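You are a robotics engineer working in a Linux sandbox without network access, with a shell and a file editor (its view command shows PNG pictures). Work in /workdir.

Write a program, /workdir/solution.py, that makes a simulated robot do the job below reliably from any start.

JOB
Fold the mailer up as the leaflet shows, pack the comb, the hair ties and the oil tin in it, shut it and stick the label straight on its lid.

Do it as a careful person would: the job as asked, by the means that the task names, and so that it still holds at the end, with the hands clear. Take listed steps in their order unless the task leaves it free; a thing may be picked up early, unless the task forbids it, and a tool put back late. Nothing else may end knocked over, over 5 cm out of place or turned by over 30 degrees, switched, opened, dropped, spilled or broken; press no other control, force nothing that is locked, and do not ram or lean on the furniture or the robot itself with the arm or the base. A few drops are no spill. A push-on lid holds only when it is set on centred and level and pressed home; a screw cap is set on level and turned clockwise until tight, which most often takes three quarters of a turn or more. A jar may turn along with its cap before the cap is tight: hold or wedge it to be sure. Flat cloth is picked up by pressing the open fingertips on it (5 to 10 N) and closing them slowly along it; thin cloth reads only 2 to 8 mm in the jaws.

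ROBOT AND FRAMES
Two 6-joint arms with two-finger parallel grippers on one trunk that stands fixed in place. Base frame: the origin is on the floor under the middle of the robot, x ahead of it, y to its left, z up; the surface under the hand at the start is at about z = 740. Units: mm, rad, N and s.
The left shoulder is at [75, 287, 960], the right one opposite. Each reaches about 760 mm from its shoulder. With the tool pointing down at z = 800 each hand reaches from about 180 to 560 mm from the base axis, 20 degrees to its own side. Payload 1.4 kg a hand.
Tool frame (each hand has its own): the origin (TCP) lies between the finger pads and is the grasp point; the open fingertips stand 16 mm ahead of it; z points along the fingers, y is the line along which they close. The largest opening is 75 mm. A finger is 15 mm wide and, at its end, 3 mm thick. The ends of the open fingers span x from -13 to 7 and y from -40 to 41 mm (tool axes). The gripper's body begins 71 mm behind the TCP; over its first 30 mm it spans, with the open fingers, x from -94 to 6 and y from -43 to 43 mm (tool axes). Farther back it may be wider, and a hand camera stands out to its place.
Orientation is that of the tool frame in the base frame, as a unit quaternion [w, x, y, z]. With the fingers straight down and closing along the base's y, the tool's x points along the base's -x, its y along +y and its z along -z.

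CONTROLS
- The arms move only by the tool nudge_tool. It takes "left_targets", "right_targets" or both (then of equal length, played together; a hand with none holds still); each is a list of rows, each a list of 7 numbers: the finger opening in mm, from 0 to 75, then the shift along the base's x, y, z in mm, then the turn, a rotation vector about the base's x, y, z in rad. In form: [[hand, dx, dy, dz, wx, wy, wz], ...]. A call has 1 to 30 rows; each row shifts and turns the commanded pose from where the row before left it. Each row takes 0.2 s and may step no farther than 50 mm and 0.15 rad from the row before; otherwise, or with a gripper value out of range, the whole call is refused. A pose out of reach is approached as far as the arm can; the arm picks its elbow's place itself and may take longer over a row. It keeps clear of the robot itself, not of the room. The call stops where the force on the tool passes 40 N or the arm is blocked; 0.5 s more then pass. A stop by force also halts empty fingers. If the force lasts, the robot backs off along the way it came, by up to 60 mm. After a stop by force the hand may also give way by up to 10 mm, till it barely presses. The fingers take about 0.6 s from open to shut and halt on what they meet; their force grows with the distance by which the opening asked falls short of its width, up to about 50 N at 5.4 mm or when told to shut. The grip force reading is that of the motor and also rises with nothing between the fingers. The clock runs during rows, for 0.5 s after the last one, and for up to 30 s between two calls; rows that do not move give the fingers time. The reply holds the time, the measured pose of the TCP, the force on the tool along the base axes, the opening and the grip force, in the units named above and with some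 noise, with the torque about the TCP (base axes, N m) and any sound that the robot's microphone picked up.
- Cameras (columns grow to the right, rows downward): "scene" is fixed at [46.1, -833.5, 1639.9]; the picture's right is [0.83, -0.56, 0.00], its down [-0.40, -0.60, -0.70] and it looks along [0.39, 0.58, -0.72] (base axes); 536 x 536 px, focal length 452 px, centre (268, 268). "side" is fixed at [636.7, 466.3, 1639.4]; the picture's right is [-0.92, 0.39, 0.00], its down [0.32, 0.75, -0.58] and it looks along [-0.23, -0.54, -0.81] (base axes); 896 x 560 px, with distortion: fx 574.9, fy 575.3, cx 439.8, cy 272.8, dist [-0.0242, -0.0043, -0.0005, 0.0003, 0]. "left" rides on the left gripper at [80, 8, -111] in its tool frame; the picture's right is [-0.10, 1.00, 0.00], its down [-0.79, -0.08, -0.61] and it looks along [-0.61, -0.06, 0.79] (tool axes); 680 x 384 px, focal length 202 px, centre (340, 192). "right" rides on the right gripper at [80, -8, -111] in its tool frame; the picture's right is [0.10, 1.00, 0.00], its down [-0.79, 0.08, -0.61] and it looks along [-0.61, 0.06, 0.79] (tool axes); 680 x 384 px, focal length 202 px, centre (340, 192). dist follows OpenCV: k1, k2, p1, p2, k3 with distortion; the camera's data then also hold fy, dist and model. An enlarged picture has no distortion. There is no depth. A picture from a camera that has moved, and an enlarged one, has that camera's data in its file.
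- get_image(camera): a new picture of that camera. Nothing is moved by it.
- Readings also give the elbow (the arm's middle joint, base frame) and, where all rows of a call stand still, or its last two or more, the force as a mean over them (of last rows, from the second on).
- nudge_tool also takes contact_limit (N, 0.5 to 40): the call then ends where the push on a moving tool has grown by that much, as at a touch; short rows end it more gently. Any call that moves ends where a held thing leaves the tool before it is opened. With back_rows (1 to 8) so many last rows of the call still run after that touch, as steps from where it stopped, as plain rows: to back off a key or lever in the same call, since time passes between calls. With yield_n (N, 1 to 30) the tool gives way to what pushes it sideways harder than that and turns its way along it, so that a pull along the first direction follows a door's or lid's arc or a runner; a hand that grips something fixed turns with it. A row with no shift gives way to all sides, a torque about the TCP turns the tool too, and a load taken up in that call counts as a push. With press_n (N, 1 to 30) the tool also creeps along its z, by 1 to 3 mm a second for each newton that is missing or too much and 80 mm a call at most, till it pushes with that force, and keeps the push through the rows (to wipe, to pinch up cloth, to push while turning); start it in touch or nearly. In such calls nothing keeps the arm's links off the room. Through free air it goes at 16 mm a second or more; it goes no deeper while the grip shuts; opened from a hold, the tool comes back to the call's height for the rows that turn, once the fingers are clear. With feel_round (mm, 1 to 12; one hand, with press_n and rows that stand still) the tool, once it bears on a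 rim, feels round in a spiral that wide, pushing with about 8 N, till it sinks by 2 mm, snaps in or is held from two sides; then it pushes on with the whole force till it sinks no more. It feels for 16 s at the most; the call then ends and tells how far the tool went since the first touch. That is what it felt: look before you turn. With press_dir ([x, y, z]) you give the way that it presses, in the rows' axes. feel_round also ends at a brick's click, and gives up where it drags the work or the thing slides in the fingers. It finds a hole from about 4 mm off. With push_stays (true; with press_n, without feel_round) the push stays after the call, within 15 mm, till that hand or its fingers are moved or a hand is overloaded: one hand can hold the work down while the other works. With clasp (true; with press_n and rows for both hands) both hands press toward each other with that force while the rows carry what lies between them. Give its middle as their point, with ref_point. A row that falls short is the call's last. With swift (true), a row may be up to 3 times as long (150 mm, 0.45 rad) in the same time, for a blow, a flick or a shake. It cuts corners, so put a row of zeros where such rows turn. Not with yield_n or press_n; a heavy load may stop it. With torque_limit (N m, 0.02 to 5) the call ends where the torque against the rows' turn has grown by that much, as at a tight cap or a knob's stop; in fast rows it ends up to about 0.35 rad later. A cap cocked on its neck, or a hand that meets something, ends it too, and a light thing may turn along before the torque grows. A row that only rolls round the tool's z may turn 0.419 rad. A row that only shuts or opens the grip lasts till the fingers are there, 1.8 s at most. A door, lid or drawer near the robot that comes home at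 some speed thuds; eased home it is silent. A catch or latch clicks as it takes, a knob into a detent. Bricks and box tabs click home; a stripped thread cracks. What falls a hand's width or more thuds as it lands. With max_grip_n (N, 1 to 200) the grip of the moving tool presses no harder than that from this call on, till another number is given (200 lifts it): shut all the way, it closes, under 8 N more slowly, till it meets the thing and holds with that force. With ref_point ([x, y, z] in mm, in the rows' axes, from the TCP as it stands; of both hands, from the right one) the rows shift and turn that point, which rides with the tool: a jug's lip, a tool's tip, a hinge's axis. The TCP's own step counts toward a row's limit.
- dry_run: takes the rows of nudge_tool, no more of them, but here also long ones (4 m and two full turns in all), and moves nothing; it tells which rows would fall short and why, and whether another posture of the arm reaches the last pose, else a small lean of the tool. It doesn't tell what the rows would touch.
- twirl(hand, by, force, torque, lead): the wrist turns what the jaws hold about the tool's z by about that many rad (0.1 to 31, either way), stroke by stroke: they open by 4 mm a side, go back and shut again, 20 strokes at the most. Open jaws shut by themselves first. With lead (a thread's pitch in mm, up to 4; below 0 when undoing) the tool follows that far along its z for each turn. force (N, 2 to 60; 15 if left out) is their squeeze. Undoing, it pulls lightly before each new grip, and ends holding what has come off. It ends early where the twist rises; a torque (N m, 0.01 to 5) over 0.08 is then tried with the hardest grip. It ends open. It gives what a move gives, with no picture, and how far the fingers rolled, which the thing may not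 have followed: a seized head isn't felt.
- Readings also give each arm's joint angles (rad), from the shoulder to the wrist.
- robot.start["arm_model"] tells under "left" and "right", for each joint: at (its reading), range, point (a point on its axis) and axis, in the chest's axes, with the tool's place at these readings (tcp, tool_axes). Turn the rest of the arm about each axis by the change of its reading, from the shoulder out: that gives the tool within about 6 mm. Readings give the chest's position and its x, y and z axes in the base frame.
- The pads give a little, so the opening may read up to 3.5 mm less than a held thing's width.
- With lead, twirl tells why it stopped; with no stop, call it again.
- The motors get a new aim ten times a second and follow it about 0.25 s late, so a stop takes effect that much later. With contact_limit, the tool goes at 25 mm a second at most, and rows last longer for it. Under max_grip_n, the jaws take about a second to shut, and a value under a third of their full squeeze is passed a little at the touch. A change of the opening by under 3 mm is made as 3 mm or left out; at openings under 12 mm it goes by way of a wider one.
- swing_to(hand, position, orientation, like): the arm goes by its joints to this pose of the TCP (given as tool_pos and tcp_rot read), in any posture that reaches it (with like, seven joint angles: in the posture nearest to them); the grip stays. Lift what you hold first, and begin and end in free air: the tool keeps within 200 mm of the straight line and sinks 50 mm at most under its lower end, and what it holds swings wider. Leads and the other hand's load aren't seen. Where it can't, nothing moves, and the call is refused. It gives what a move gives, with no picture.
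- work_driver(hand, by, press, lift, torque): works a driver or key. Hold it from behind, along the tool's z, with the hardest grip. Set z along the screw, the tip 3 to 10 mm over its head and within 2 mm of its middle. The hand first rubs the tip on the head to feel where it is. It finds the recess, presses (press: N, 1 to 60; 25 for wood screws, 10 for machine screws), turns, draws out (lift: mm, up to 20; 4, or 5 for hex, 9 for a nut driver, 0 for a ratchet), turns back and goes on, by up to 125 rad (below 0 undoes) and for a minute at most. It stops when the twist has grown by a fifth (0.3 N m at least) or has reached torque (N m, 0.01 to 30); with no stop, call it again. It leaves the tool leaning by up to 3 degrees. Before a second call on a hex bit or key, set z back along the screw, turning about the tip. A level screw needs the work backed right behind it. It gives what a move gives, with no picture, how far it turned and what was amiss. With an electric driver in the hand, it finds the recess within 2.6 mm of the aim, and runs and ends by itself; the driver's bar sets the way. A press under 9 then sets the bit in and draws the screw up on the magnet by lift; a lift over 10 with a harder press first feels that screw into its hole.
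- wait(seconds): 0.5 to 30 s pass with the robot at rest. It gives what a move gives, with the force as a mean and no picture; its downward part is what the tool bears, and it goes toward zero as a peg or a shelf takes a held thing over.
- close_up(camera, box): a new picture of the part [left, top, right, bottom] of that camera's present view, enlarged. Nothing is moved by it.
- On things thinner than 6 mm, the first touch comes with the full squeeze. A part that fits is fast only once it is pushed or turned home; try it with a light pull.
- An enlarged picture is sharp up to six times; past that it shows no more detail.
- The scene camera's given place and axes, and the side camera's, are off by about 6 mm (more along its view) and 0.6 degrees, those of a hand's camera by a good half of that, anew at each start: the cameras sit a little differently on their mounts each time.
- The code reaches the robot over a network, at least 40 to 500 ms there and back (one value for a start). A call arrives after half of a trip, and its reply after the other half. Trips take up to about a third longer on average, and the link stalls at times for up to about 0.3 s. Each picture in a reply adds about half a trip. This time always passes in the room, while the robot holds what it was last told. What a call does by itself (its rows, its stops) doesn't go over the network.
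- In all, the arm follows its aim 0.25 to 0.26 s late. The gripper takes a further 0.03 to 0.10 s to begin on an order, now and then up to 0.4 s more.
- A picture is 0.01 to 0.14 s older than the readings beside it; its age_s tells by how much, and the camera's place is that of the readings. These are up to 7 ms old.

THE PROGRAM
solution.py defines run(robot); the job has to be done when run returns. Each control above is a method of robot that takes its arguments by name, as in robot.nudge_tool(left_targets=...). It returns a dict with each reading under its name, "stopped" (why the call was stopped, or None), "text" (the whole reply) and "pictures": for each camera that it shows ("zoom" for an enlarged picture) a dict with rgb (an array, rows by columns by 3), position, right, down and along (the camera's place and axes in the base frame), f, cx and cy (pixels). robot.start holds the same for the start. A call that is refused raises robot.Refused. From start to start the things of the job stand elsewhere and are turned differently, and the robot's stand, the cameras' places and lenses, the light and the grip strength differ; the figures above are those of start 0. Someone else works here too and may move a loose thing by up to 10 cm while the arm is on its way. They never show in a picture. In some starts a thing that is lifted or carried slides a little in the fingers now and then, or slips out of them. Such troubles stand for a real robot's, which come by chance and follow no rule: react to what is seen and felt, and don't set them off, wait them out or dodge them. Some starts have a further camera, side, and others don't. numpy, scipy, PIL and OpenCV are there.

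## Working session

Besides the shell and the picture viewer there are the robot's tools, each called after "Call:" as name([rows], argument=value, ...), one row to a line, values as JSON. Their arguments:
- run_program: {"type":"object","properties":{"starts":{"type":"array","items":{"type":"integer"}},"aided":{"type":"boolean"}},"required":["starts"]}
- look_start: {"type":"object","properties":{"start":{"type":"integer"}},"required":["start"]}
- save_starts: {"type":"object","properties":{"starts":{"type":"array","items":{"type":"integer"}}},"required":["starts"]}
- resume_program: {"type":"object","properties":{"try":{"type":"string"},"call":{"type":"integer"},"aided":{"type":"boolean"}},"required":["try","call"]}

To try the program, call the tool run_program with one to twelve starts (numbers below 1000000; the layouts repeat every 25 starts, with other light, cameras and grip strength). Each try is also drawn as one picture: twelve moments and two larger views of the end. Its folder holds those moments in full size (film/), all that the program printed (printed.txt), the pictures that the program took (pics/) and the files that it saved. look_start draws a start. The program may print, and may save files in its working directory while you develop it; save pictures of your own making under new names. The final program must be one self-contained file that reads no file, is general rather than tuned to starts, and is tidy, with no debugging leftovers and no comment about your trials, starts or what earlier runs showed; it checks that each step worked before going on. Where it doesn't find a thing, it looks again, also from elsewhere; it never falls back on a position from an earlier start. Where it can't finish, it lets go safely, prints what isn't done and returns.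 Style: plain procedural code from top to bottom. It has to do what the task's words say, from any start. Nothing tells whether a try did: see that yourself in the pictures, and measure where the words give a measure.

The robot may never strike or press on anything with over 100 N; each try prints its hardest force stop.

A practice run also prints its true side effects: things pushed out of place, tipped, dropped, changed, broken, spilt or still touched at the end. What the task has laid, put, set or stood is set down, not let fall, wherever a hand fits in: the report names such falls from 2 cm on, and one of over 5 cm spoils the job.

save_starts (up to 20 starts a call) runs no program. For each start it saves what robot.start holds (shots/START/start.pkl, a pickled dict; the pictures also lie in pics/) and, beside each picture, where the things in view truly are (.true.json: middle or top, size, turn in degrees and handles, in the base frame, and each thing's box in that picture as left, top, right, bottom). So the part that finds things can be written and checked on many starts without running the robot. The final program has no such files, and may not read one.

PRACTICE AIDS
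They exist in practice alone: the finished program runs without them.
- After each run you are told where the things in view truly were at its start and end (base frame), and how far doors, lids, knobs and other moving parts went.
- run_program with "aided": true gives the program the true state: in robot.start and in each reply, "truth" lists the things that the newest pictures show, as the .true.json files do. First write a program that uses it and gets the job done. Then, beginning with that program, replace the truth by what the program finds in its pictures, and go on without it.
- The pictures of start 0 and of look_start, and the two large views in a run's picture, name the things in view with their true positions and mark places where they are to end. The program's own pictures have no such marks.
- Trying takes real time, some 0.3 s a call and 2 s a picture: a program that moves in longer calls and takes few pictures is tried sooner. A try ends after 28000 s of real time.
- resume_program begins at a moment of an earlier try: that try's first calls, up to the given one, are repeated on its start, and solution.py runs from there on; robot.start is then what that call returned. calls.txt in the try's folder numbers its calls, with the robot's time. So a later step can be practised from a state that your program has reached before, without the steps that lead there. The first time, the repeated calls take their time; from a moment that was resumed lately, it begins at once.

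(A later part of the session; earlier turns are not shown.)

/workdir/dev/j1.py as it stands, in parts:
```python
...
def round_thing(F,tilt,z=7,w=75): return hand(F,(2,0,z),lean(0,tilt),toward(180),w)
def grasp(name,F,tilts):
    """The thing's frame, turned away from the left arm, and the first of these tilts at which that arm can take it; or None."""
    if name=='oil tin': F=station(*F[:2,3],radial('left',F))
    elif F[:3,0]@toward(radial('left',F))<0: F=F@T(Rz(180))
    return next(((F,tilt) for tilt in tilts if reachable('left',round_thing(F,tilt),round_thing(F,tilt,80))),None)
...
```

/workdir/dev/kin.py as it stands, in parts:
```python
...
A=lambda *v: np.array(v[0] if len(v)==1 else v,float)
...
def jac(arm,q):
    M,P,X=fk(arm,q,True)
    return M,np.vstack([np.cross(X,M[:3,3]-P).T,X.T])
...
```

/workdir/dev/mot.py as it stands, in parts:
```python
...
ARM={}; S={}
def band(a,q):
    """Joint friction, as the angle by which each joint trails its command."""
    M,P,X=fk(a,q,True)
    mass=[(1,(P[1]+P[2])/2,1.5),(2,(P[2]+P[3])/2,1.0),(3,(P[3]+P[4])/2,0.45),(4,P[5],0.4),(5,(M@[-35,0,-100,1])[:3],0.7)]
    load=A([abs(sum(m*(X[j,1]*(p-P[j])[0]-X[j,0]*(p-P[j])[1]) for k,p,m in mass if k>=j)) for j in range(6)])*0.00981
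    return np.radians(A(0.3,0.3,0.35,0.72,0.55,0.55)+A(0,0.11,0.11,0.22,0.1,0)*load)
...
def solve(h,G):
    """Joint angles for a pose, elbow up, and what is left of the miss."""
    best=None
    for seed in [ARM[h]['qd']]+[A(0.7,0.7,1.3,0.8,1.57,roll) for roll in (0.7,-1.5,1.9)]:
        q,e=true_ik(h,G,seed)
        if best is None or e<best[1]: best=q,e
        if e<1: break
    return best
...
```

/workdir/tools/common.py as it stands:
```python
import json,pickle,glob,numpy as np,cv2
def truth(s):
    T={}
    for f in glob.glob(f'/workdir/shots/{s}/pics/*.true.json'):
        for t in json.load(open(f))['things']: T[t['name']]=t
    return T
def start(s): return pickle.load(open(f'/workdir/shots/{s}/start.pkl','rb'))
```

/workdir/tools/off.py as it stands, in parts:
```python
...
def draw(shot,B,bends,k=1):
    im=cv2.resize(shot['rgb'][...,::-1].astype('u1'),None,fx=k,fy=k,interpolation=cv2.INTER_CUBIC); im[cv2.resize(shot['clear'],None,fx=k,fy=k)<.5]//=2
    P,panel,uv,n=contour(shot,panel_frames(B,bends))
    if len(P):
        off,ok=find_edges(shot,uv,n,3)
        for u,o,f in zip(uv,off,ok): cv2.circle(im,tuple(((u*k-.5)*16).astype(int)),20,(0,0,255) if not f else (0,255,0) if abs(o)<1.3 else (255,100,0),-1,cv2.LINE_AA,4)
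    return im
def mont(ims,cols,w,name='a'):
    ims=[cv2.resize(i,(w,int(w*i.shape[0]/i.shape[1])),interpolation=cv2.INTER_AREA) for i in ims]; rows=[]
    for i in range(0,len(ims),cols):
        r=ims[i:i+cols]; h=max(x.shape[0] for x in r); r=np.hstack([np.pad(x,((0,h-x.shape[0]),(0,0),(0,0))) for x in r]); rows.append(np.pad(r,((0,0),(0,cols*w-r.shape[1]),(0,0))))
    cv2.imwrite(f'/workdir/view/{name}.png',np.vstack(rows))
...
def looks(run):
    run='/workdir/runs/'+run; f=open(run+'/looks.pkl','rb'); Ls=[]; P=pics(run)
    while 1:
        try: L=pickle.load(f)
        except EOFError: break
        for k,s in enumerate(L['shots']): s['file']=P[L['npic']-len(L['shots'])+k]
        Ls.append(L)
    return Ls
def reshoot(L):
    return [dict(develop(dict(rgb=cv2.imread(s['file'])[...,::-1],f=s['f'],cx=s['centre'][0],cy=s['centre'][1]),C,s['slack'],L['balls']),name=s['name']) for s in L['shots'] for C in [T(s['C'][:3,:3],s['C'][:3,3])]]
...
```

```bash
cd /workdir && cat > tools/t32.py <<'E'
exec(open('/workdir/tools/off.py').read())
np.set_printoptions(suppress=True,linewidth=200,precision=2)
for s in (224,214,226,219):
    arm,st,tr=pickle.load(open('/workdir/runs/085_start%d/mark_packing.pkl'%s,'rb')); ARM.update(arm); S.update(st)
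    F,t=grasp('comb',S['goods']['comb'],(22,))
    a=ARM['left']
    for z in (80,45,7):
        q,e=solve('left',round_thing(F,t,z)['G']); print(s,z,np.degrees(q),e,np.degrees(band(a,q)), np.linalg.svd(jac(a,q)[1]*A(1,1,1,200,200,200)[:,None])[1][-1])
    print(a['cal'])
print(np.degrees(a['lo']),np.degrees(a['hi']))
E
python3 tools/t32.py; grep -h "got comb" runs/085_*/out.txt | cut -c1-70
```

```text
224 80 [-16.38  48.24  68.56  36.31  88.5   -5.64] 0.009891719890448182 [0.3  1.62 0.97 0.88 0.55 0.55] 54.425060316443556
224 45 [-16.41  50.88  72.05  30.18  88.49  -5.67] 0.03807416426635936 [0.3  1.64 0.96 0.88 0.55 0.55] 57.11431031528879
224 7 [-16.45  54.59  74.38  24.14  88.47  -5.7 ] 0.14710818467653042 [0.3  1.65 0.93 0.88 0.55 0.55] 59.0297029552557
[-1.19  0.38  1.25  4.   -0.79 -1.28  0.93  1.41 -1.04 -0.26 -0.68  0.09 -1.39  1.1   2.7  -0.01 -0.17 -0.05]
214 80 [-16.33  48.34  69.74  40.98  88.51  -6.33] 0.008883745446871845 [0.3  1.61 0.95 0.85 0.55 0.55] 55.57297943965428
214 45 [-16.31  51.01  73.19  34.85  88.52  -6.32] 0.03545281320757937 [0.3  1.62 0.94 0.85 0.55 0.55] 58.01175233314438
214 7 [-16.29  54.75  75.49  28.82  88.53  -6.3 ] 0.14152096578117007 [0.3  1.63 0.91 0.85 0.55 0.55] 59.65617878673344
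[-1.11 -0.11  0.56 -0.97 -1.4  -0.28  0.91  0.02 -0.6   0.32 -0.3   0.08  1.57  0.26  6.33  0.36  0.05 -0.01]
226 80 [-16.01  46.01  73.81  35.46  86.17 -11.14] 0.004491801656837741 [0.3  1.59 0.96 0.87 0.55 0.55] 58.46758880559254
226 45 [-15.99  48.84  77.12  29.33  86.18 -11.13] 0.01888713219450042 [0.3  1.6  0.94 0.87 0.55 0.55] 60.77697005495816
226 7 [-15.97  52.72  79.33  23.23  86.18 -11.11] 0.09161465107455073 [0.3  1.61 0.92 0.87 0.55 0.55] 62.40226578717727
[-1.21  0.97  0.54  2.77  0.62  3.82  1.21 -1.23 -0.49  0.64 -1.25  0.09  0.75  0.6  -4.73  0.03  0.23  0.07]
219 80 [-17.5   46.24  73.27  38.09  84.2   -4.93] 0.004568051556771039 [0.3  1.58 0.95 0.86 0.56 0.55] 58.116643274461815
219 45 [-17.52  49.03  76.62  31.95  84.19  -4.94] 0.019308454764449885 [0.3  1.6  0.94 0.86 0.56 0.55] 60.38074291549384
219 7 [-17.53  52.87  78.86  25.87  84.19  -4.96] 0.09161242873133091 [0.3  1.61 0.91 0.86 0.56 0.55] 61.92634892935792
[ 0.5   0.85  0.15  0.63  2.99 -2.56  0.01 -2.69 -1.1   0.12 -1.04 -0.04 -1.83 -1.6   0.11  0.21  0.06  0.17]
[-148.  -88.    2.  -88.    2. -118.] [173. 118. 175.  88. 178. 118.]
74/95 got comb l [-350  138    6] e [-1 -3 -1] F [1 0 3] w 39.1 o [ 1 
550/847 got comb l [-132  447    7] e [ 0  2 -1] F [-1 -2  1] w 39.1 o
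129/169 got comb l [-313  280    8] e [3 2 1] F [ 0 -6  0] w 39.1 o [2
560/885 got comb l [-140  441    7] e [0 0 0] F [-2 -1  2] w 39.1 o [-
95/124 got comb l [-226  334   10] e [0 2 3] F [0 2 0] w 39.0 o [1 3 3
592/941 got comb l [-137  436    6] e [ 1 -1 -1] F [ 1  3 -1] w 39.0 o
611/975 got comb l [-60 435   7] e [ 0 -2  0] F [3 4 0] w 39.0 o [2 2 
115/169 got comb l [-337  261   15] e [2 9 8] F [-1  2  0] w 38.8 o [-
570/1014 got comb l [-138  437    6] e [ 0  1 -1] F [ 2  2 -1] w 39.2 
92/121 got comb l [-225  191    8] e [1 0 1] F [1 3 0] w 39.2 o [0 2 4
565/916 got comb l [-133  450    8] e [1 1 1] F [1 1 0] w 39.2 o [-3 -
79/112 got comb l [-408  255    6] e [ 0 -1 -1] F [0 3 0] w 39.2 o [0 
581/989 got comb l [-137  440    8] e [0 0 1] F [1 3 0] w 39.2 o [-1 -
97/138 got comb l [-263  139    6] e [ 0  0 -1] F [1 0 4] w 39.3 o [-1
565/962 got comb l [-139  433    8] e [-1  1  1] F [-1 -3  1] w 39.0 o
77/110 got comb l [-420  213    7] e [-1  0  0] F [-1  4 -1] w 39.3 o 
542/921 got comb l [-136  442    7] e [0 0 0] F [-1 -4  0] w 39.3 o [-
114/159 got comb l [-58 415   8] e [0 0 1] F [1 1 0] w 39.2 o [-1  6  
593/962 got comb l [-138  444    6] e [ 0 -1 -1] F [-2 -4  1] w 39.2 o
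127/193 got comb l [-267  117    9] e [0 2 2] F [0 3 0] w 39.0 o [-5  
143/183 got comb l [  44 -226    2] e [ 0  1 -5] F [-2 -1  3] w 39.2 o
619/959 got comb l [-128  447   15] e [7 7 8] F [1 2 0] w 75.0 o [-2 -
91/118 got comb l [-401  102    6] e [ 0  4 -1] F [ 2 -4  1] w 39.1 o 
545/891 got comb l [-139  446    8] e [-1  1  1] F [1 2 0] w 39.1 o [-
```

```bash
cd /workdir && grep -E "LOOK.* r55" runs/08[0-5]_*/out.txt | grep -v "085_start214" | cut -c6-150 | tr -s ' '; echo; grep -E "route" runs/085_*/out.txt | cut -c6-100| tr -s ' ' | paste - - -; sed -n '/^def search_place/,$p' dev/vis.py | cut -c1-230
```

```text
080_start202/out.txt:163/197 LOOK5 scrilesi r55 n714 s0.91 b1.2 mv [-13 -67 -35] err [0 1 0] 
080_start204/out.txt:170/212 LOOK5 scrilesi r55 n712 s0.88 b0.9 mv [ 22 -55 -35] err [0 0 0] 
085_start210/out.txt:398/610 LOOK36 scrilesi r55 n628 s0.68 b0.9 mv [-1 0 0] err [ 0 -3 0] top+ 65(3)/100 inner+ 65(3)/24
085_start210/out.txt:486/763 LOOK46 scrilesi r55 n728 s0.69 b1.0 mv [ 3 -1 0] err [0 0 0] backE+ 76(1)/90 outer- 11(1)/11 top- 5(3)/6 inner- 6(3
085_start210/out.txt:496/775 LOOK48 scrilesi r55 n649 s0.62 b1.0 mv [0 0 0] err [0 0 0] top- 64(3)/100 inner- 65(3)/24
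085_start210/out.txt:512/793 LOOK50 scrilesi r55 n666 s0.68 b1.0 mv [0 1 0] err [1 0 0] top- 90(3)/82 inner- 90(3)/98
085_start210/out.txt:622/962 LOOK58 scrilesi r55 n647 s0.66 b1.0 mv [-2 1 0] err [-1 -1 0] backE+ 81(1)/90
085_start210/out.txt:634/973 LOOK60 scrilesi r55 n625 s0.65 b1.0 mv [ 2 -6 0] err [-1 0 0] backE+ 80(1)/90 wing- 3(1)
085_start210/out.txt:650/999 LOOK62 scrilesi r55 n514 s0.61 b1.0 mv [1 1 0] err [0 1 1] backE+ 80(1)/90 wing- 57(1)/57
085_start210/out.txt:658/999 LOOK64 scrilesi r55 n492 s0.60 b1.0 mv [1 1 0] err [0 1 1] backE+ 80(1)/90 wing- 56(1)/57
085_start210/out.txt:666/999 LOOK66 scrilesi r55 n496 s0.60 b1.0 mv [1 1 0] err [0 1 1] backE+ 80(1)/90 wing- 57(1)/57
085_start210/out.txt:674/999 LOOK68 scrilesi r55 n518 s0.60 b1.0 mv [1 1 0] err [0 1 1] backE+ 80(1)/90 wing- 57(1)/57
085_start212/out.txt:781/1294 LOOK69 scrilesi r55 n645 s0.66 b1.1 mv [0 0 0] err [ 0 -1 -1] lid 84(0)/91 flap 79(1)/88 backE+ 76(1)/90 top+ 84(3)
085_start221/out.txt:156/229 LOOK5 scrilesi r55 n787 s0.96 b0.9 mv [-11 -44 -30] err [0 1 0] 
085_start224/out.txt:160/192 LOOK3 scrilesi r55 n455 s0.88 b1.3 mv [56 35 10] err [0 0 0] 
085_start224/out.txt:177/214 LOOK6 scrilesi r55 n779 s0.93 b1.1 mv [ -1 -4 -22] err [-1 -1 0] 

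085_start214/out.txt:600/953 route left [34.1 3.4] [ 3.3 59.8]		
def search_place(shots,B,bends,reach,turn):
    """The best place for the mailer on a grid so many mm and degrees round B."""
    step=max(4,reach/9); frames=panel_frames(B,bends); seen=[contour(shot,frames) for shot in shots]; best=-np.inf,B
    xy=np.mgrid[-reach:reach+1:step,-reach:reach+1:step].reshape(2,-1).T; shift=np.c_[xy,0*xy[:,0]]
    for yaw in np.linspace(-turn,turn,2*int(turn*2/step)+3):
        score=-4*(np.linalg.norm(xy,axis=1)/reach)**2-4*(yaw/turn)**2
        for shot,(P,_,_,normal) in zip(shots,seen):
            if len(P)<4: continue
            uv,depth=project(shot,((P[::2]-B[:3,3])@Rz(yaw).T+B[:3,3])+shift[:,None])
            score=score+edge_match(shot,uv,normal[::2],(0.8*step*shot['f']/np.maximum(depth,30))[...,None]).sum(1)
        if score.max()>best[0]: best=score.max(),nudged(B,*xy[score.argmax()],yaw)
    return best[1]
def agreement(shots,B,bends,name):
    """Edge points of this panel and those beyond it that the pictures bear out, less those that they gainsay."""
    frames=panel_frames(B,bends); moved=A([hangs_on(n,name) for n in NAMES])[RIM_PANEL]>0; score=0
    for shot in shots:
        _,_,uv,normal=contour(shot,frames,moved)
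        if not len(uv): continue
        off,found=find_edges(shot,uv,normal,5)
        score+=(found/(1+(off/4)**2)).sum()-0.35*(~found*sample(shot['clear'],uv[None])[0]).sum()
    return score
def search_bend(shots,B,bends,name,spread):
    step={'back':1.2,'lid':1.8}.get(name,4); turns=np.arange(-int(2.5*spread/step),int(2.5*spread/step)+1)*step; now=bends.get(name,0)
    return now+max(turns,key=lambda turn:agreement(shots,B,{**bends,name:now+turn},name)-3*(turn/spread)**2)
def refine(shots,B,bends,spread,prior,reaches=(8,5,3,3)):
    """Fits the mailer's place, its bends and the cameras to the edges. Prior holds what was expected of place and bends."""
    names=list(spread); count=3+len(names); moved=A([[hangs_on(n,m) for m in names] for n in NAMES]).reshape(len(NAMES),-1)
    sigma=np.r_[spread_of(prior),list(spread.values()),np.ravel([[*np.repeat(shot['slack'],3),0.4] for shot in shots])]
    x=np.zeros(len(sigma)); x[3:count]=[bends.get(n,0)-prior['bends'].get(n,0) for n in names]; shots=[dict(shot) for shot in shots]; bends=dict(bends)
    x[:3]=*(B[:2,3]-prior['B'][:2,3]),heading(prior['B'][:3,:3].T@B[:3,0]); degree=np.pi/180
    for reach in reaches:
        frames=panel_frames(B,bends); rows=[np.zeros((0,len(x)))]; offs=[[]]; panels=[[]]; shown=0
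        creases=[(pt(frames[NAMES.index(n)],(*PANELS[n][1],1.5)),frames[NAMES.index(n)][:3,:2]@(A(PANELS[n][2])[::-1]*(1,-1))) for n in names]
        for i,shot in enumerate(shots):
            P,panel,uv,normal=contour(shot,frames)
            if not len(P): continue
            off,found=find_edges(shot,uv,normal,reach); shown+=(found|(sample(shot['clear'],uv[None])[0]>0.5)).sum()
            P,panel,uv,normal,off=P[found],panel[found],uv[found],normal[found],off[found]; C=shot['C']
            g=np.c_[normal*shot['f'],-(normal*(uv-shot['centre'])).sum(1)]@C[:3,:3].T/project(shot,P)[1][:,None]
            D=np.zeros((len(P),len(x))); D[:,:2]=g[:,:2]; D[:,2]=np.cross(P-B[:3,3],g)[:,2]*degree
            for k,(o,axis) in enumerate(creases): D[:,3+k]=np.cross(P-o,g)@axis*degree*moved[panel,k]
            D[:,count+7*i:count+7*i+7]=np.c_[-g,np.cross(g,P-C[:3,3])*degree,np.ones(len(P))]
            rows.append(D); offs.append(off-x[count+7*i+6]); panels.append(panel)
        D,off=np.vstack(rows),np.concatenate(offs); dx=np.zeros(len(x))
        for width in (reach,reach/2,reach/4,reach/4):
            weight=0.5/(1+((off-D@dx)/width)**2)**2; H=(D.T*weight)@D+np.diag(sigma**-2)
            dx=np.linalg.solve(H,D.T@(weight*off)-x/sigma**2)
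        x+=dx; B=nudged(B,*dx[:3]); bends.update({n:bends.get(n,0)+d for n,d in zip(names,dx[3:])})
        for shot,d in zip(shots,dx[count:].reshape(-1,7)): shot['C']=T(rot(d[3:6]*degree)@shot['C'][:3,:3],shot['C'][:3,3]+d[:3])
    good=np.abs(off-D@dx)<1.3; cover=np.linalg.inv(H); doubt=np.sqrt(np.diag(cover))
    return dict(B=B,bends=bends,shots=shots,cover=cover,doubt=dict(zip(names,doubt[3:])),blur=np.hypot(np.hypot(*doubt[:2]),1.7*doubt[2]),count=good.sum(),share=good.sum()/max(shown,1),panels=np.concatenate(panels)[good])
def spread_of(prior): return prior['reach'],prior['reach'],prior['reach']/2
def heading(v): return np.degrees(np.arctan2(v[1],v[0]))
def top_view(shots,key,z,step=4):
    """What the pictures show on the level z, summed on a grid over the table; and the grid's points."""
    grid=np.dstack(np.meshgrid(np.arange(-100,1100,step),np.arange(-700,800,step),z)); total=0
    for shot in shots:
        uv,depth=project(shot,grid); total=total+sample(shot[key],uv)*(depth>30)
    return total.astype('f4'),grid
def search_blank(shots):
    """Where the flat blank lies, anywhere on the table."""
    view,grid=top_view(shots,'kind',TABLE+3); view=np.clip(view,-1,1); best=-np.inf,None
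    patch=np.dstack(np.mgrid[-280:281:4,-280:281:4][::-1])
    for yaw in range(0,360,4):
        inside=(panel_at(patch@Rz(yaw)[:2,:2]+(0,70))>=0).astype('u1')
        _,score,_,(col,row)=cv2.minMaxLoc(cv2.matchTemplate(view,2*inside.astype('f4')-cv2.dilate(inside,disc(6)),cv2.TM_CCORR))
        if score>best[0]: best=score,T(Rz(yaw),(*grid[row+70,col+70,:2],TABLE))@T(None,(0,-70,0))
    return best[1]
def locate(shots,prior,spread):
    """Finds the mailer near where it is expected. Spread tells by how many degrees the named panels may be off."""
    B=search_place(shots,prior['B'],prior['bends'],max(2*prior['reach'],12),max(prior['reach']*0.6,4)); bends=dict(prior['bends'])
    spread={**{n:3. if abs(bends.get(n,0))>2 else 1. for n in NAMES[1:]},**spread}
    for name in NAMES[1:]:
        if spread[name]>3 or name=='back' and bends.get(name,0)>20: bends[name]=search_bend(shots,B,bends,name,spread[name])
    return refine(shots,B,bends,spread,prior)
```

```bash
cd /workdir && for s in 212 226; do python3 tools/log.py 085_start$s 'MARK shutting' 'MARK the label' | sed -E 's/ (bw|fw)=(89|90)//g; s/ [lr](iw|wt)=[0-9]+//g' | cut -c1-170; done
```

```text
== 085_start212
709/1160 MARK shutting the lid cpu 54 18:04:46
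715/1172 LOOK62 scrilesi r8 n906 s0.79 b1.1 mv [0 1 0] err [0 0 0] backE+ 78(1)/90 top+ 84(3)/92
717/1176 wall r [60 -63 41] e [1 -2 -1] F [1 0 5] w 2.6 o [2 -1 1] B [1 -2 0] rlw=94
719/1182 dragged r [58 -66 41] e [0 -6 -1] F [-1 0 1] w 2.6 o [0 -1 1] B [-1 -4 0] rlw=94
727/1192 LOOK63 scrilesi r8 n921 s0.82 b1.0 mv [-2 -6 0] err [0 -1 0] backE+ 78(1)/90 top+ 84(3)/92
729/1198 anchor r [89 -22 62] e [-2 -8 -6] F [1 -1 24] w 0.0 o [1 0 2] B [0 1 0] rlw=94
733/1198 LOOK64 scrilesi r8 n921 s0.86 b1.0 mv [0 -1 0] err [0 -2 0] flap 1(1) backE+ 73(1)/90 top+ 84(3)/94
736/1206 pinch l [-56 60 215] e [-1 -3 -1] F [-1 0 4] w 1.9 o [-2 -8 -6] B [0 2 0] llw=94 rlw=94
738/1219 held l [-57 19 184] e [-2 -6 1] F [-2 -1 2] w 1.9 o [-2 -8 -7] B [0 2 0] llw=94 lid=3 rlw=94 tf=84
741/1224 off l [-83 -5 234] e [4 -4 1] F [0 0 -2] w 30.0 o [-2 -8 -7] B [1 3 0] llw=94 rlw=94 tf=48
745/1224 LOOK65 scrilesi r8 n922 s0.83 b1.0 mv [1 1 0] err [0 -2 -1] flap 48(0)/48 backE+ 73(1)/90 top+ 84(3)/95
749/1224 LOOK66 scrilesi r8 n926 s0.83 b1.0 mv [0 0 0] err [0 -2 -1] backE+ 73(1)/90 top+ 84(3)/95
751/1234 at l [-7 53 192] e [-2 -5 1] F [2 3 1] w 61.9 o [-3 -7 -7] B [0 2 1] llw=94 rlw=94 tf=48
755/1246 bent l [-9 4 133] e [-4 13 1] F [0 -1 4] w 45.8 o [-3 -7 -7] B [0 2 1] llw=94 lid=24 rlw=94 tf=125
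757/1253 shut 52 114 l [-9 -4 121] e [-4 19 10] F [1 0 4] w 42.2 o [-3 -7 -8] B [0 2 1] llw=94 lid=33 rlw=94 tf=133
758/1256 shut 63 114 l [-9 -13 108] e [-4 19 14] F [-1 0 5] w 39.6 o [-3 -7 -8] B [0 2 1] llw=94 lid=45 rlw=94 tf=135
759/1258 shut 72 112 l [-9 -18 97] e [-4 17 19] F [0 -1 4] w 39.6 o [-3 -7 -8] B [0 2 1] llw=94 lid=53 rlw=95 tf=134
760/1261 shut 76 102 l [-6 -37 86] e [-1 8 10] F [-1 1 1] w 52.8 o [-3 -7 -8] B [0 2 1] llw=94 lid=66 rlw=98 tf=104
761/1263 shut 82 95 l [-6 -48 71] e [-1 8 4] F [0 2 3] w 68.6 o [-3 -7 -8] B [0 2 1] llw=94 lid=76 rlw=102 tf=101
764/1277 home l [-12 -57 44] e [-7 1 -8] F [3 0 10] w 72.0 o [0 0 3] B [1 1 1] llw=94 lid=91 rlw=94 tf=88
772/1289 LOOK67 scrilesi r8 n777 s0.68 b1.1 mv [-1 -1 0] err [-1 -1 -1] lid 83(0)/91 flap 78(1)/88 top+ 84(3)/95 backE- 83(2)/90 top- 84(3)/93
777/1294 LOOK68 scrilesi r8 n637 s0.64 b1.1 mv [0 0 0] err [-1 -1 -1] lid 84(0)/91 flap 79(1)/88 backE+ 76(1)/90 top+ 84(3)/95
781/1294 LOOK69 scrilesi r55 n645 s0.66 b1.1 mv [0 0 0] err [0 -1 -1] lid 84(0)/91 flap 79(1)/88 backE+ 76(1)/90 top+ 84(3)/95
783/1300 wall r [56 -53 62] e [-2 7 20] F [1 -1 15] w 1.9 o [-1 -5 0] B [0 6 2] bw=91 lid=92 rlw=94 tf=88
785/1304 dragged r [55 -60 62] e [-3 0 20] F [-1 -4 14] w 1.7 o [-1 -6 0] B [-2 0 1] bw=91 lid=92 rlw=94 tf=88
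793/1312 LOOK70 scrilesi r8 n660 s0.65 b1.0 mv [-3 10 1] err [0 -1 -1] lid 85(0)/91 flap 79(1)/89 backE+ 77(1)/90 top+ 84(3)/94
795/1317 anchor r [91 -20 63] e [0 -6 -5] F [1 -1 25] w 0.0 o [-2 -6 -1] B [0 1 1] bw=91 lid=91 rlw=94 tf=89
799/1317 LOOK71 scrilesi r8 n866 s0.77 b1.0 mv [0 0 0] err [-1 -1 -1] lid 85(0)/91 flap 87(0)/89 backE+ 72(1)/90 top+ 84(3)/94
803/1317 LOOK72 scrilesi r8 n907 s0.81 b1.0 mv [0 0 0] err [-1 -1 -1] lid 85(0)/91 backE+ 72(0)/90 top+ 84(3)/94 inner+ 90(3)/85
804/1326 RESYNC 9.3
807/1329 TEXT ["left hand out of reach, approached as far as the arm can: row 3 (row 3: the arm would meet the robot's body; short by 4.0 mm and 0.0 rad)"]
808/1330 TEXT ["left hand out of reach, approached as far as the arm can: row 1 (row 1: the arm would meet the robot's body; short by 8.0 mm and 0.017 rad)"]
809/1330 TEXT ["left hand out of reach, approached as far as the arm can: row 1 (row 1: the arm would meet the robot's body; short by 6.0 mm and 0.017 rad)"]
809/1330 at l [-6 -57 84] e [0 0 0] F [-1 1 1] w 64.6 o [0 -5 -4] B [1 1 1] lid=91 rlw=94 tf=89
813/1338 bent l [-14 -37 74] e [-9 -2 14] F [1 -5 0] w 46.3 o [0 -4 -4] B [3 12 -5] fw=91 lid=91 rlw=94 tf=89
815/1348 shut 52 114 l [-22 -5 127] e [-17 19 16] F [0 -1 -2] w 43.2 o [0 -3 -4] B [5 18 -8] lid=91 rlw=94 tf=89
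816/1350 shut 63 114 l [-23 -13 111] e [-17 18 17] F [0 0 2] w 40.1 o [0 -3 -5] B [5 18 -8] lid=91 rlw=94 tf=89
817/1352 shut 72 112 l [-22 -18 97] e [-17 17 19] F [0 0 1] w 40.1 o [0 -3 -5] B [5 18 -8] lid=91 rlw=94 tf=89
818/1356 shut 76 102 l [-15 -52 86] e [-10 -6 9] F [0 0 -2] w 52.1 o [0 -3 -5] B [5 18 -8] lid=90 rlw=94 tf=89
819/1357 shut 82 95 l [-18 -62 72] e [-13 -6 5] F [-1 0 1] w 68.2 o [0 -3 -5] B [5 18 -8] lid=90 rlw=94 tf=89
822/1372 home l [-31 -64 45] e [-26 -5 -7] F [2 -1 8] w 72.2 o [2 0 2] B [5 18 -8] llw=94 lid=92 rlw=94 tf=88
831/1383 LOOK73 scrilesi r8 n1062 s0.85 b1.1 mv [4 16 -9] err [0 -1 -1] lid 92(0) flap 85(0) top+ 84(3)/94 backE- 82(2)/90 top- 81(3)/92
== 085_start226
688/1157 MARK shutting the lid cpu 51 18:04:20
694/1167 LOOK61 scrilesi r8 n882 s0.81 b1.1 mv [-1 0 0] err [-1 -1 0] backE+ 79(1)/90
696/1172 wall r [56 -60 43] e [-2 0 1] F [1 1 4] w 2.6 o [0 0 1] B [1 3 -1] rlw=96
698/1178 dragged r [58 -63 43] e [0 -2 1] F [2 0 2] w 2.6 o [0 0 1] B [3 -3 -1] rlw=96
706/1188 LOOK62 scrilesi r8 n973 s0.81 b1.0 mv [3 -3 0] err [-1 0 1] backE+ 78(1)/90
708/1194 anchor r [94 -16 63] e [3 -2 -5] F [0 -1 25] w 0.0 o [1 1 2] B [1 0 -1] rlw=96
712/1194 LOOK63 scrilesi r8 n870 s0.86 b1.0 mv [1 0 0] err [0 -1 1] flap 1(1)/1 backE+ 74(1)/90 top+ 84(3)/94
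715/1203 pinch l [-53 64 216] e [2 1 0] F [-1 1 4] w 2.0 o [2 -2 -6] B [0 1 -1] llw=95 rlw=96
717/1216 held l [-57 24 184] e [-2 -2 1] F [-1 -1 2] w 2.0 o [2 -2 -5] B [0 1 -1] llw=95 rlw=96 tf=86
720/1222 off l [-80 -2 236] e [6 -1 4] F [1 -1 -1] w 29.9 o [2 -2 -5] B [1 2 -1] llw=95 rlw=96 tf=49
724/1222 LOOK64 scrilesi r8 n800 s0.84 b1.0 mv [0 1 0] err [0 -1 0] flap 50(1)/49 backE+ 73(1)/90 top+ 84(3)/94
728/1222 LOOK65 scrilesi r8 n822 s0.86 b1.0 mv [0 0 0] err [0 -1 0] backE+ 73(1)/90 top+ 84(3)/94
730/1232 at l [-5 56 192] e [0 -2 2] F [4 3 0] w 62.9 o [2 -2 -6] B [0 1 0] llw=95 rlw=96 tf=50
734/1249 bent l [-8 11 134] e [-3 20 2] F [1 -1 3] w 45.8 o [2 -2 -5] B [0 1 0] llw=95 lid=19 rlw=95 tf=132
736/1257 shut 52 114 l [-8 0 122] e [-3 24 10] F [0 1 5] w 42.6 o [2 -2 -5] B [0 1 0] llw=95 lid=31 rlw=95 tf=137
737/1260 shut 63 114 l [-9 -8 108] e [-3 23 15] F [-1 0 5] w 40.0 o [2 -2 -5] B [0 1 0] llw=95 lid=42 rlw=95 tf=139
738/1262 STOPPED stopped in row 7 (left hand): the held thing left the tool; the commanded pose is now the 
739/1264 shut 72 112 l [-8 -14 95] e [-3 21 17] F [-1 0 4] w 38.0 o [2 -2 -5] B [0 1 0] llw=95 lid=53 rlw=95 tf=139
740/1268 shut 76 102 l [-7 -33 83] e [-2 13 6] F [-1 3 0] w 50.5 o [2 -2 -5] B [0 1 0] llw=95 lid=68 rlw=95 tf=108
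741/1269 shut 82 95 l [-6 -32 83] e [-1 24 16] F [-6 2 10] w 67.6 o [2 -2 -6] B [0 1 0] fw=87 llw=95 lid=61 rlw=95 tf=105
744/1284 home l [-10 -52 45] e [-5 7 -7] F [2 0 11] w 72.2 o [1 1 -2] B [9 -11 -1] llw=95 lid=91 rlw=95 tf=92
752/1296 LOOK66 scrilesi r8 n922 s0.74 b1.1 mv [7 -13 -1] err [-1 1 1] lid 85(0)/91 flap 80(1)/88 backE+ 73(1)/90 top+ 84(3)/94 top- 84(3)/92
757/1302 LOOK67 scrilesi r8 n799 s0.68 b1.0 mv [0 0 0] err [-1 1 1] lid 85(0)/91 flap 81(0)/88 backE+ 73(1)/90 top+ 84(3)/94
759/1307 wall r [58 -51 61] e [0 10 19] F [1 -3 18] w 1.7 o [-1 -2 0] B [0 9 -1] bw=91 lid=92 rlw=95 tf=89
761/1311 dragged r [65 -67 61] e [7 -6 19] F [4 -3 21] w 1.7 o [-1 -3 0] B [10 -6 -2] bw=91 lid=92 rlw=95 tf=89
769/1320 LOOK68 scrilesi r8 n834 s0.79 b1.0 mv [5 10 1] err [-1 0 0] flap 76(1)/96 backE+ 71(1)/90 top+ 84(3)/94
771/1325 anchor r [92 -17 62] e [1 -3 -6] F [2 -2 26] w 0.0 o [-2 -3 0] B [1 0 0] bw=91 lid=83 rlw=95 tf=96
775/1325 LOOK69 scrilesi r8 n624 s0.70 b1.1 mv [0 -1 0] err [0 -1 0] flap 78(1)/96 backE+ 74(1)/90 top+ 84(3)/94
779/1325 LOOK70 scrilesi r8 n622 s0.70 b1.0 mv [0 0 0] err [0 -1 0] flap 78(0)/96 backE+ 74(0)/90 top+ 84(3)/94
781/1337 at l [-4 -57 71] e [1 0 -2] F [1 0 1] w 64.7 o [1 -3 -7] B [0 1 0] lid=83 rlw=95 tf=96
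785/1345 bent l [-8 -37 60] e [-3 -2 -3] F [-1 -6 1] w 46.7 o [2 -1 -7] B [2 11 -5] lid=83 rlw=95 tf=97
787/1354 shut 52 114 l [-14 -7 111] e [-9 16 0] F [-1 -2 -1] w 42.6 o [0 0 -7] B [4 19 -10] fw=91 llw=95 lid=63 rlw=95 tf=104
788/1357 shut 63 114 l [-15 -15 92] e [-10 16 -1] F [0 -1 2] w 39.7 o [0 0 -7] B [4 19 -10] fw=91 llw=95 lid=70 rlw=95 tf=105
789/1359 shut 72 112 l [-15 -18 83] e [-10 17 5] F [-2 -2 4] w 39.7 o [0 0 -7] B [4 19 -10] fw=91 llw=95 lid=74 rlw=95 tf=105
790/1362 shut 76 102 l [-7 -45 76] e [-2 1 0] F [0 0 -1] w 52.5 o [0 0 -7] B [4 19 -10] lid=80 rlw=95 tf=98
791/1364 shut 82 95 l [-11 -54 59] e [-6 2 -8] F [-1 1 1] w 67.6 o [0 0 -7] B [4 19 -10] lid=88 rlw=95 tf=92
794/1379 home l [-14 -57 43] e [-9 1 -9] F [2 -1 12] w 71.9 o [0 -1 -4] B [4 19 -10] lid=91 rlw=95 tf=88
802/1389 LOOK71 scrilesi r8 n838 s0.78 b1.1 mv [2 20 -9] err [-1 0 1] lid 87(0) flap 80(1)/88 top+ 84(3)/94 backE- 81(2)/90 top- 84(3)/92
```

```bash
cd /workdir && for s in 215 216 217 218 219 220; do python3 tools/log.py 085_start$s 'MARK shutting' 'MARK the label' | grep -E "==|bent|shut [0-9]|home|STOP" | sed -E 's/ (bw|fw)=(89|90)//g; s/ [lr](iw|wt)=[0-9]+//g; s/^[0-9/]+ //' | cut -c1-130; done
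```

```text
== 085_start215
bent l [-6 10 134] e [-1 19 3] F [0 0 3] w 44.1 o [-1 -3 -5] B [0 1 0] llw=93 lid=20 rlw=94 tf=132
shut 52 114 l [-6 0 123] e [-1 23 12] F [1 0 5] w 42.0 o [-1 -3 -6] B [0 1 0] llw=93 lid=31 rlw=94 tf=136
shut 63 114 l [-6 -11 110] e [-1 21 17] F [0 -1 4] w 39.2 o [-1 -3 -6] B [0 1 0] llw=93 lid=43 rlw=94 tf=138
shut 72 112 l [-7 -16 98] e [-2 20 19] F [0 0 4] w 39.2 o [-1 -3 -6] B [0 1 0] llw=93 lid=52 rlw=94 tf=137
shut 76 102 l [-5 -37 84] e [0 9 7] F [-1 2 0] w 51.4 o [-1 -3 -6] B [0 1 0] llw=93 lid=68 rlw=97 tf=104
shut 82 95 l [-5 -45 71] e [0 11 4] F [-1 1 4] w 68.2 o [-1 -4 -6] B [0 1 0] llw=93 lid=75 rlw=100 tf=101
home l [-10 -52 47] e [-5 6 -6] F [1 -1 10] w 71.8 o [3 1 2] B [0 0 0] llw=93 lid=91 rlw=94 tf=88
== 085_start216
bent l [-11 11 136] e [-6 21 4] F [1 -1 2] w 45.6 o [-4 -3 -9] B [-1 1 0] llw=95 lid=19 rlw=94 tf=130
STOPPED stopped in row 9 (left hand): the held thing left the tool; the commanded pose is now the 
shut 52 114 l [-10 0 121] e [-5 24 9] F [-4 1 3] w 42.0 o [-2 -2 -8] B [-1 1 0] llw=95 lid=31 rlw=94 tf=137
shut 63 114 l [-10 -8 108] e [-5 23 15] F [-1 0 5] w 39.2 o [-2 -2 -8] B [-1 1 0] llw=95 lid=43 rlw=95 tf=139
shut 72 112 l [-10 -14 97] e [-5 21 18] F [-1 -1 5] w 39.2 o [-2 -2 -8] B [-1 1 0] llw=95 lid=53 rlw=96 tf=138
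shut 76 102 l [-6 -27 95] e [-1 19 18] F [-3 3 4] w 52.8 o [-2 -2 -8] B [-1 1 0] llw=95 lid=55 rlw=96 tf=127
shut 82 95 l [-6 -35 87] e [0 21 20] F [-4 -1 9] w 68.0 o [-1 -3 -9] B [-1 1 0] llw=95 lid=57 rlw=96 tf=126
home l [-13 -54 44] e [-8 4 -8] F [2 -2 12] w 72.4 o [1 -2 -2] B [1 -3 0] llw=95 lid=91 rlw=95 tf=88
== 085_start217
bent l [-9 11 135] e [-4 20 4] F [1 0 4] w 44.4 o [4 -4 -7] B [0 1 0] llw=92 lid=20 rlw=94 tf=130
shut 52 114 l [-9 -1 123] e [-4 23 12] F [-1 -1 5] w 41.8 o [4 -4 -7] B [0 1 0] llw=92 lid=31 rlw=94 tf=135
shut 63 114 l [-10 -8 111] e [-5 23 17] F [-1 -1 5] w 39.2 o [4 -4 -7] B [0 1 0] llw=92 lid=42 rlw=94 tf=137
shut 72 112 l [-10 -14 97] e [-5 22 19] F [-1 -1 5] w 39.2 o [4 -4 -7] B [0 1 0] llw=92 lid=52 rlw=94 tf=137
shut 76 102 l [-8 -35 83] e [-3 10 7] F [-1 1 0] w 50.6 o [4 -4 -7] B [0 1 0] llw=92 lid=68 rlw=94 tf=104
shut 82 95 l [-8 -45 70] e [-3 11 3] F [0 1 3] w 68.2 o [4 -4 -7] B [0 1 0] llw=92 lid=76 rlw=94 tf=100
home l [-15 -51 44] e [-10 8 -8] F [0 0 10] w 72.6 o [2 -2 0] B [-1 0 0] llw=92 lid=91 tf=88
== 085_start218
bent l [-7 9 134] e [-2 18 3] F [0 -1 4] w 44.5 o [-1 -3 -9] B [0 0 0] llw=94 lid=21 rlw=95 tf=130
shut 52 114 l [-6 -1 123] e [-1 22 12] F [-1 -1 5] w 41.9 o [-1 -3 -9] B [0 0 0] llw=94 lid=31 rlw=95 tf=135
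shut 63 114 l [-7 -9 110] e [-2 22 16] F [0 -1 4] w 39.5 o [-1 -3 -9] B [0 0 0] llw=94 lid=42 rlw=95 tf=138
shut 72 112 l [-7 -16 97] e [-2 19 19] F [0 -2 5] w 39.5 o [-1 -3 -10] B [0 0 0] llw=94 lid=52 rlw=95 tf=137
shut 76 102 l [-4 -30 92] e [1 16 16] F [-3 1 2] w 53.0 o [-1 -4 -10] B [0 0 0] llw=94 lid=58 rlw=96 tf=121
shut 82 95 l [-3 -37 85] e [2 19 18] F [-4 0 9] w 68.1 o [-1 -4 -10] B [0 0 0] llw=94 lid=60 rlw=96 tf=121
home l [-11 -53 45] e [-6 6 -7] F [2 1 11] w 72.3 o [0 1 2] B [0 -3 0] llw=94 lid=91 rlw=95 tf=88
== 085_start219
bent l [-9 8 137] e [-4 18 6] F [1 -2 3] w 43.5 o [-1 -2 -7] B [0 1 0] llw=95 lid=21 rlw=95 tf=128
shut 52 114 l [-9 -2 124] e [-4 21 13] F [0 -1 5] w 42.3 o [-1 -2 -7] B [0 1 0] llw=95 lid=31 rlw=95 tf=133
shut 63 114 l [-9 -11 112] e [-4 20 18] F [-1 -1 4] w 39.6 o [-1 -2 -7] B [0 1 0] llw=95 lid=43 rlw=95 tf=135
shut 72 112 l [-10 -17 97] e [-5 18 19] F [-1 -1 5] w 39.6 o [-1 -2 -7] B [0 1 0] llw=95 lid=53 rlw=95 tf=134
shut 76 102 l [-8 -37 84] e [-3 9 8] F [0 1 1] w 53.1 o [-1 -2 -7] B [0 1 0] llw=95 lid=67 rlw=95 tf=104
shut 82 95 l [-8 -46 72] e [-3 10 5] F [-1 1 3] w 68.4 o [-1 -2 -7] B [0 1 0] llw=95 lid=74 rlw=98 tf=102
home l [-15 -54 45] e [-10 5 -8] F [4 0 10] w 71.7 o [0 0 1] B [0 0 0] llw=95 lid=91 rlw=95 tf=88
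== 085_start220
bent l [-7 7 135] e [-2 17 4] F [1 0 4] w 45.9 o [-4 -9 -11] B [-2 1 0] llw=94 lid=21 rlw=94 tf=127
shut 52 114 l [-7 -3 122] e [-2 21 11] F [-1 0 5] w 42.3 o [-4 -9 -11] B [-2 1 0] llw=94 lid=31 rlw=94 tf=135
shut 63 114 l [-7 -11 108] e [-2 20 15] F [0 -1 4] w 39.8 o [-4 -9 -11] B [-2 1 0] llw=94 lid=44 rlw=94 tf=136
shut 72 112 l [-7 -17 97] e [-2 18 18] F [-1 -1 4] w 39.8 o [-4 -9 -11] B [-2 1 0] llw=94 lid=53 rlw=95 tf=136
shut 76 102 l [-4 -32 91] e [1 13 14] F [-1 1 2] w 52.6 o [-4 -9 -11] B [-2 1 0] llw=94 lid=61 rlw=96 tf=118
shut 82 95 l [-3 -40 83] e [2 16 16] F [-3 2 7] w 67.8 o [-4 -9 -11] B [-2 1 0] llw=94 lid=63 rlw=96 tf=118
home l [-11 -56 45] e [-6 3 -7] F [1 0 11] w 72.0 o [0 0 4] B [0 -1 0] llw=94 lid=91 rlw=94 tf=88
```

```bash
cd /workdir && grep -h -E "LOOK.* lid " runs/085_*/out.txt runs/080_*/out.txt | sed -E 's/ (backE|top|inner|frontE)[-+] [^ ]+//g' | tr -s ' ' | cut -c1-120; cat > tools/t33.py <<'E'
exec(open('/workdir/tools/off.py').read())
ims=[]
for run,k in (('085_start212',67),('085_start226',66)):
    L=looks(run)[k-1]; shots=reshoot(L)
    ims+=[draw(s,L['B'],L['bends']) for s in shots]
mont(ims,4,450)
E
python3 tools/t33.py; sed -n '/^def develop/,/^def search_place/p' dev/vis.py | cut -c1-220
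```

```text
772/1289 LOOK67 scrilesi r8 n777 s0.68 b1.1 mv [-1 -1 0] err [-1 -1 -1] lid 83(0)/91 flap 78(1)/88
777/1294 LOOK68 scrilesi r8 n637 s0.64 b1.1 mv [0 0 0] err [-1 -1 -1] lid 84(0)/91 flap 79(1)/88
781/1294 LOOK69 scrilesi r55 n645 s0.66 b1.1 mv [0 0 0] err [ 0 -1 -1] lid 84(0)/91 flap 79(1)/88
793/1312 LOOK70 scrilesi r8 n660 s0.65 b1.0 mv [-3 10 1] err [ 0 -1 -1] lid 85(0)/91 flap 79(1)/89
799/1317 LOOK71 scrilesi r8 n866 s0.77 b1.0 mv [0 0 0] err [-1 -1 -1] lid 85(0)/91 flap 87(0)/89
803/1317 LOOK72 scrilesi r8 n907 s0.81 b1.0 mv [0 0 0] err [-1 -1 -1] lid 85(0)/91
831/1383 LOOK73 scrilesi r8 n1062 s0.85 b1.1 mv [ 4 16 -9] err [ 0 -1 -1] lid 92(0) flap 85(0)
775/1443 LOOK69 scrilesi r8 n984 s0.83 b1.0 mv [-3 -2 0] err [-2 0 0] lid 90(0)/91 flap 84(0)/88
769/1310 LOOK69 scrilesi r8 n950 s0.80 b1.0 mv [ 0 -5 0] err [ 1 0 -1] lid 89(0)/91 flap 83(1)/88
781/1397 LOOK69 scrilesi r8 n1107 s0.81 b0.9 mv [-4 -1 0] err [-1 1 0] lid 91(0)/91 flap 85(0)/88
538/922 LOOK50 scrilesi r8 n814 s0.74 b1.0 mv [0 0 0] err [-1 0 0] lid 5(0)/-1 outer- 91(0)
543/926 LOOK51 scrilesi r8 n878 s0.75 b1.0 mv [0 0 0] err [-1 0 0] lid 5(0)/-1
767/1369 LOOK69 scrilesi r8 n900 s0.80 b1.0 mv [-2 -3 0] err [-1 0 0] lid 90(0)/91 flap 86(0)/88
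746/1329 LOOK66 scrilesi r8 n1122 s0.87 b1.1 mv [-1 0 0] err [0 0 0] lid 90(0)/91 flap 84(1)/88
796/1365 LOOK75 scrilesi r8 n1137 s0.87 b1.1 mv [-1 -1 0] err [0 0 0] lid 89(0)/91 flap 84(0)/88
752/1296 LOOK66 scrilesi r8 n922 s0.74 b1.1 mv [ 7 -13 -1] err [-1 1 1] lid 85(0)/91 flap 80(1)/88
757/1302 LOOK67 scrilesi r8 n799 s0.68 b1.0 mv [0 0 0] err [-1 1 1] lid 85(0)/91 flap 81(0)/88
802/1389 LOOK71 scrilesi r8 n838 s0.78 b1.1 mv [ 2 20 -9] err [-1 0 1] lid 87(0) flap 80(1)/88
793/1292 LOOK70 scrilesi r8 n1141 s0.81 b1.1 mv [-3 -1 0] err [ 0 1 -1] lid 90(0)/91 flap 83(1)/88
711/1178 LOOK63 scrilesi r8 n1071 s0.81 b1.0 mv [-3 -1 0] err [ 1 0 -1] lid 91(0)/91 flap 85(0)/88
1030/1643 LOOK101 scrilesi r8 n885 s0.81 b0.9 mv [0 0 0] err [ 0 -1 1] lid 90(0) flap 83(1)/88
983/1699 LOOK99 scrilesi r8 n963 s0.83 b1.0 mv [-2 -1 0] err [ 0 -1 0] lid 90(0)/91 flap 84(0)/88
460/800 LOOK43 scrilesi r8 n774 s0.81 b0.9 mv [-1 -1 0] err [1 0 0] lid 6(0)/-0
471/832 LOOK44 scrilesi r8 n757 s0.80 b0.9 mv [0 0 0] err [2 0 0] lid 6(0)/-0
850/1587 LOOK78 scrilesi r8 n829 s0.80 b0.9 mv [-3 0 0] err [ 1 -1 0] lid 89(0)/91 flap 83(1)/88
def develop(p,C,slack,balls=()):
    """Sorts a picture's pixels by hue into card (1), table (-1) and other things.
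    Slack is how far the camera may be off, and the balls stand for the arms."""
    rgb=cv2.GaussianBlur(p['rgb'].astype('f4'),(0,0),0.6); red,green,blue=cv2.split(rgb); warm,yellow=red-green,green-blue
    wood=(warm>0.14*red+2)&(yellow>0.65*warm)&(yellow<1.6*warm)&(red<235)
    ratio=float(np.median(yellow[wood]/warm[wood])) if wood.sum()>3000 else 1.
    burnt=np.clip((red-232)/16,0,1); burnt*=cv2.GaussianBlur(burnt,(0,0),4)>0.33
    warm=np.maximum(warm,0.23*green*burnt)
    pink=0.66*ratio*warm-yellow; tint=np.minimum(pink,warm-0.07*red)/(red+30)
    wood=(pink<0)&(warm>0.08*red)&(yellow<2.2*ratio*warm)
    shot=dict(lens(p,C),rgb=rgb,slack=slack,pink=pink,tint=tint)
    hidden=cv2.morphologyEx(((tint<0)&~wood).astype('u1'),cv2.MORPH_OPEN,disc(2+2.3*p['f']/max(C[2,3]-TABLE,120)))
    arms=covered(shot,balls)
    return dict(shot,arms=arms,clear=1-(cv2.dilate(hidden,disc(3))|arms).astype('f4'),kind=((tint>0)-(wood&(hidden==0)).astype('f4'))*(1-arms))
def lens(p,C): return dict(f=p['f'],centre=A(p['cx'],p['cy']),size=A(p['rgb'].shape[1::-1]),C=C)
def covered(shot,balls):
    """The part of the picture that these balls hide."""
    mask=np.zeros(shot['size'][::-1].astype(int),'u1')
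    for *middle,radius in balls:
        uv,depth=project(shot,A(middle))
        if depth>radius+15: cv2.circle(mask,tuple(uv.astype(int)),int(shot['f']*radius/depth),1,-1)
    return mask
def first_hit(frames,eye,P):
    """How far along the rays from the eye to these points, as a share, the nearest card lies."""
    o=np.einsum('ki,kij->kj',eye-frames[:,:3,3],frames[:,:3,:3])[:,None]; d=(P-eye)@frames[:,:3,:3]
    t=(1.5-o[...,2])/(d[...,2]+1e-9)
    hit=(panel_at(o[...,:2]+t[...,None]*d[...,:2])==np.arange(len(frames))[:,None])&(t>0)
    return np.where(hit,t,np.inf).min(0)
def contour(shot,frames,only=slice(None)):
    """Where the picture should show the card's colour end: points, their panels, pixels and outward directions."""
    eye=shot['C'][:3,3]; panel,cut=RIM_PANEL[only],RIM_CUT[only]; M=frames[panel]
    P=np.einsum('nij,nj->ni',M[:,:3,:2],RIM[only])+M[:,:3,3]+1.5*M[:,:3,2]; out=np.einsum('nij,nj->ni',M[:,:3,:2],RIM_OUT[only])
    far=np.linalg.norm(P-eye,axis=1); view=(P-eye)/far[:,None]; facing=(view*M[:,:3,2]).sum(1)
    face=-np.sign(facing)[:,None]*M[:,:3,2]; along=np.cross(face,out); across=np.cross(along,view)
    across*=(np.sign((across*out).sum(1))/np.linalg.norm(across,axis=1))[:,None]
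    P=P+1.5*np.where(cut[:,None],face,across); pixel=far/shot['f']; aside=across*(2*pixel+1.5)[:,None]
    band=cut&(-3*(face*across).sum(1)>1.5*pixel)&(first_hit(frames,eye,P-3*face+out)>1-1/far)
    inside,beyond=np.isfinite(first_hit(frames,eye,P-aside)),np.isfinite(first_hit(frames,eye,P+aside-3*face*band[:,None]))
    shown=first_hit(frames,eye,P+out*band[:,None])>1-3/far
    near,back=shown&inside&(band|~beyond),shown&band&beyond
    P=np.vstack([P[near],(P-3*face)[back]]); across=np.vstack([across[near],-across[back]]); along=np.vstack([along[near],along[back]])
    uv,depth=project(shot,P); normal=(project(shot,P+along)[0]-uv)[:,::-1]*(1,-1)
    normal*=(np.sign(((project(shot,P+across)[0]-uv)*normal).sum(1))/(np.linalg.norm(normal,axis=1)+1e-9))[:,None]
    use=(depth>30)&(uv>4).all(1)&(uv<shot['size']-4).all(1)
    return P[use],np.r_[panel[near],panel[back]][use],uv[use],normal[use]
def edge_match(shot,uv,normal,width):
    """How well the card's colour ends within so many pixels of these places, from -1 to 1."""
    inner,outer=uv-normal*width,uv+normal*width; kind=shot['kind']
    return np.minimum(sample(kind,inner),-sample(kind,outer)*0.7+0.3*sample(shot['clear'],outer))
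def find_edges(shot,uv,normal,reach):
    """How far out along the normals the card's colour ends, and whether it does so within reach."""
    s=np.arange(-reach-4,reach+4.1,0.5); line=uv[:,None]+normal[:,None]*s[:,None]; side=normal[:,None,::-1]*(1,-1)
    tint,pink=(sum(sample(shot[k],line+side*j) for j in (-1.5,0,1.5))/3 for k in ('tint','pink'))
    inner=np.minimum(tint[:,:-16],tint[:,3:-13]); drop=1-np.minimum(tint[:,10:-6],tint[:,12:-4])/np.maximum(inner,1e-3)
    slope=tint[:,:-2]-tint[:,2:]; steepest=(slope[:,7:-7]>=slope[:,6:-8])&(slope[:,7:-7]>slope[:,8:-6])
    drop=np.where((inner>0.006)&(drop>0.62)&steepest&(sample(shot['clear'],line[:,8:-8])>0.5),np.minimum(drop,1.2),0)
    k=(drop/(1+(s[8:-8]/reach)**2)).argmax(1); i=np.arange(len(k))[:,None]; j=k[:,None]+np.arange(3,13)
    fall=np.maximum(pink[i,j]-pink[i,j+1],0)**2; sharp=fall.sum(1)>(0.014*sample(shot['rgb'],uv[None])[0,:,0])**2
    return (fall*(s[j]+0.25)).sum(1)/(fall.sum(1)+1e-9),(drop.max(1)>0)&sharp
def nudged(B,x,y,yaw): return T(Rz(yaw)@B[:3,:3],B[:3,3]+(x,y,0))
def search_place(shots,B,bends,reach,turn):
```

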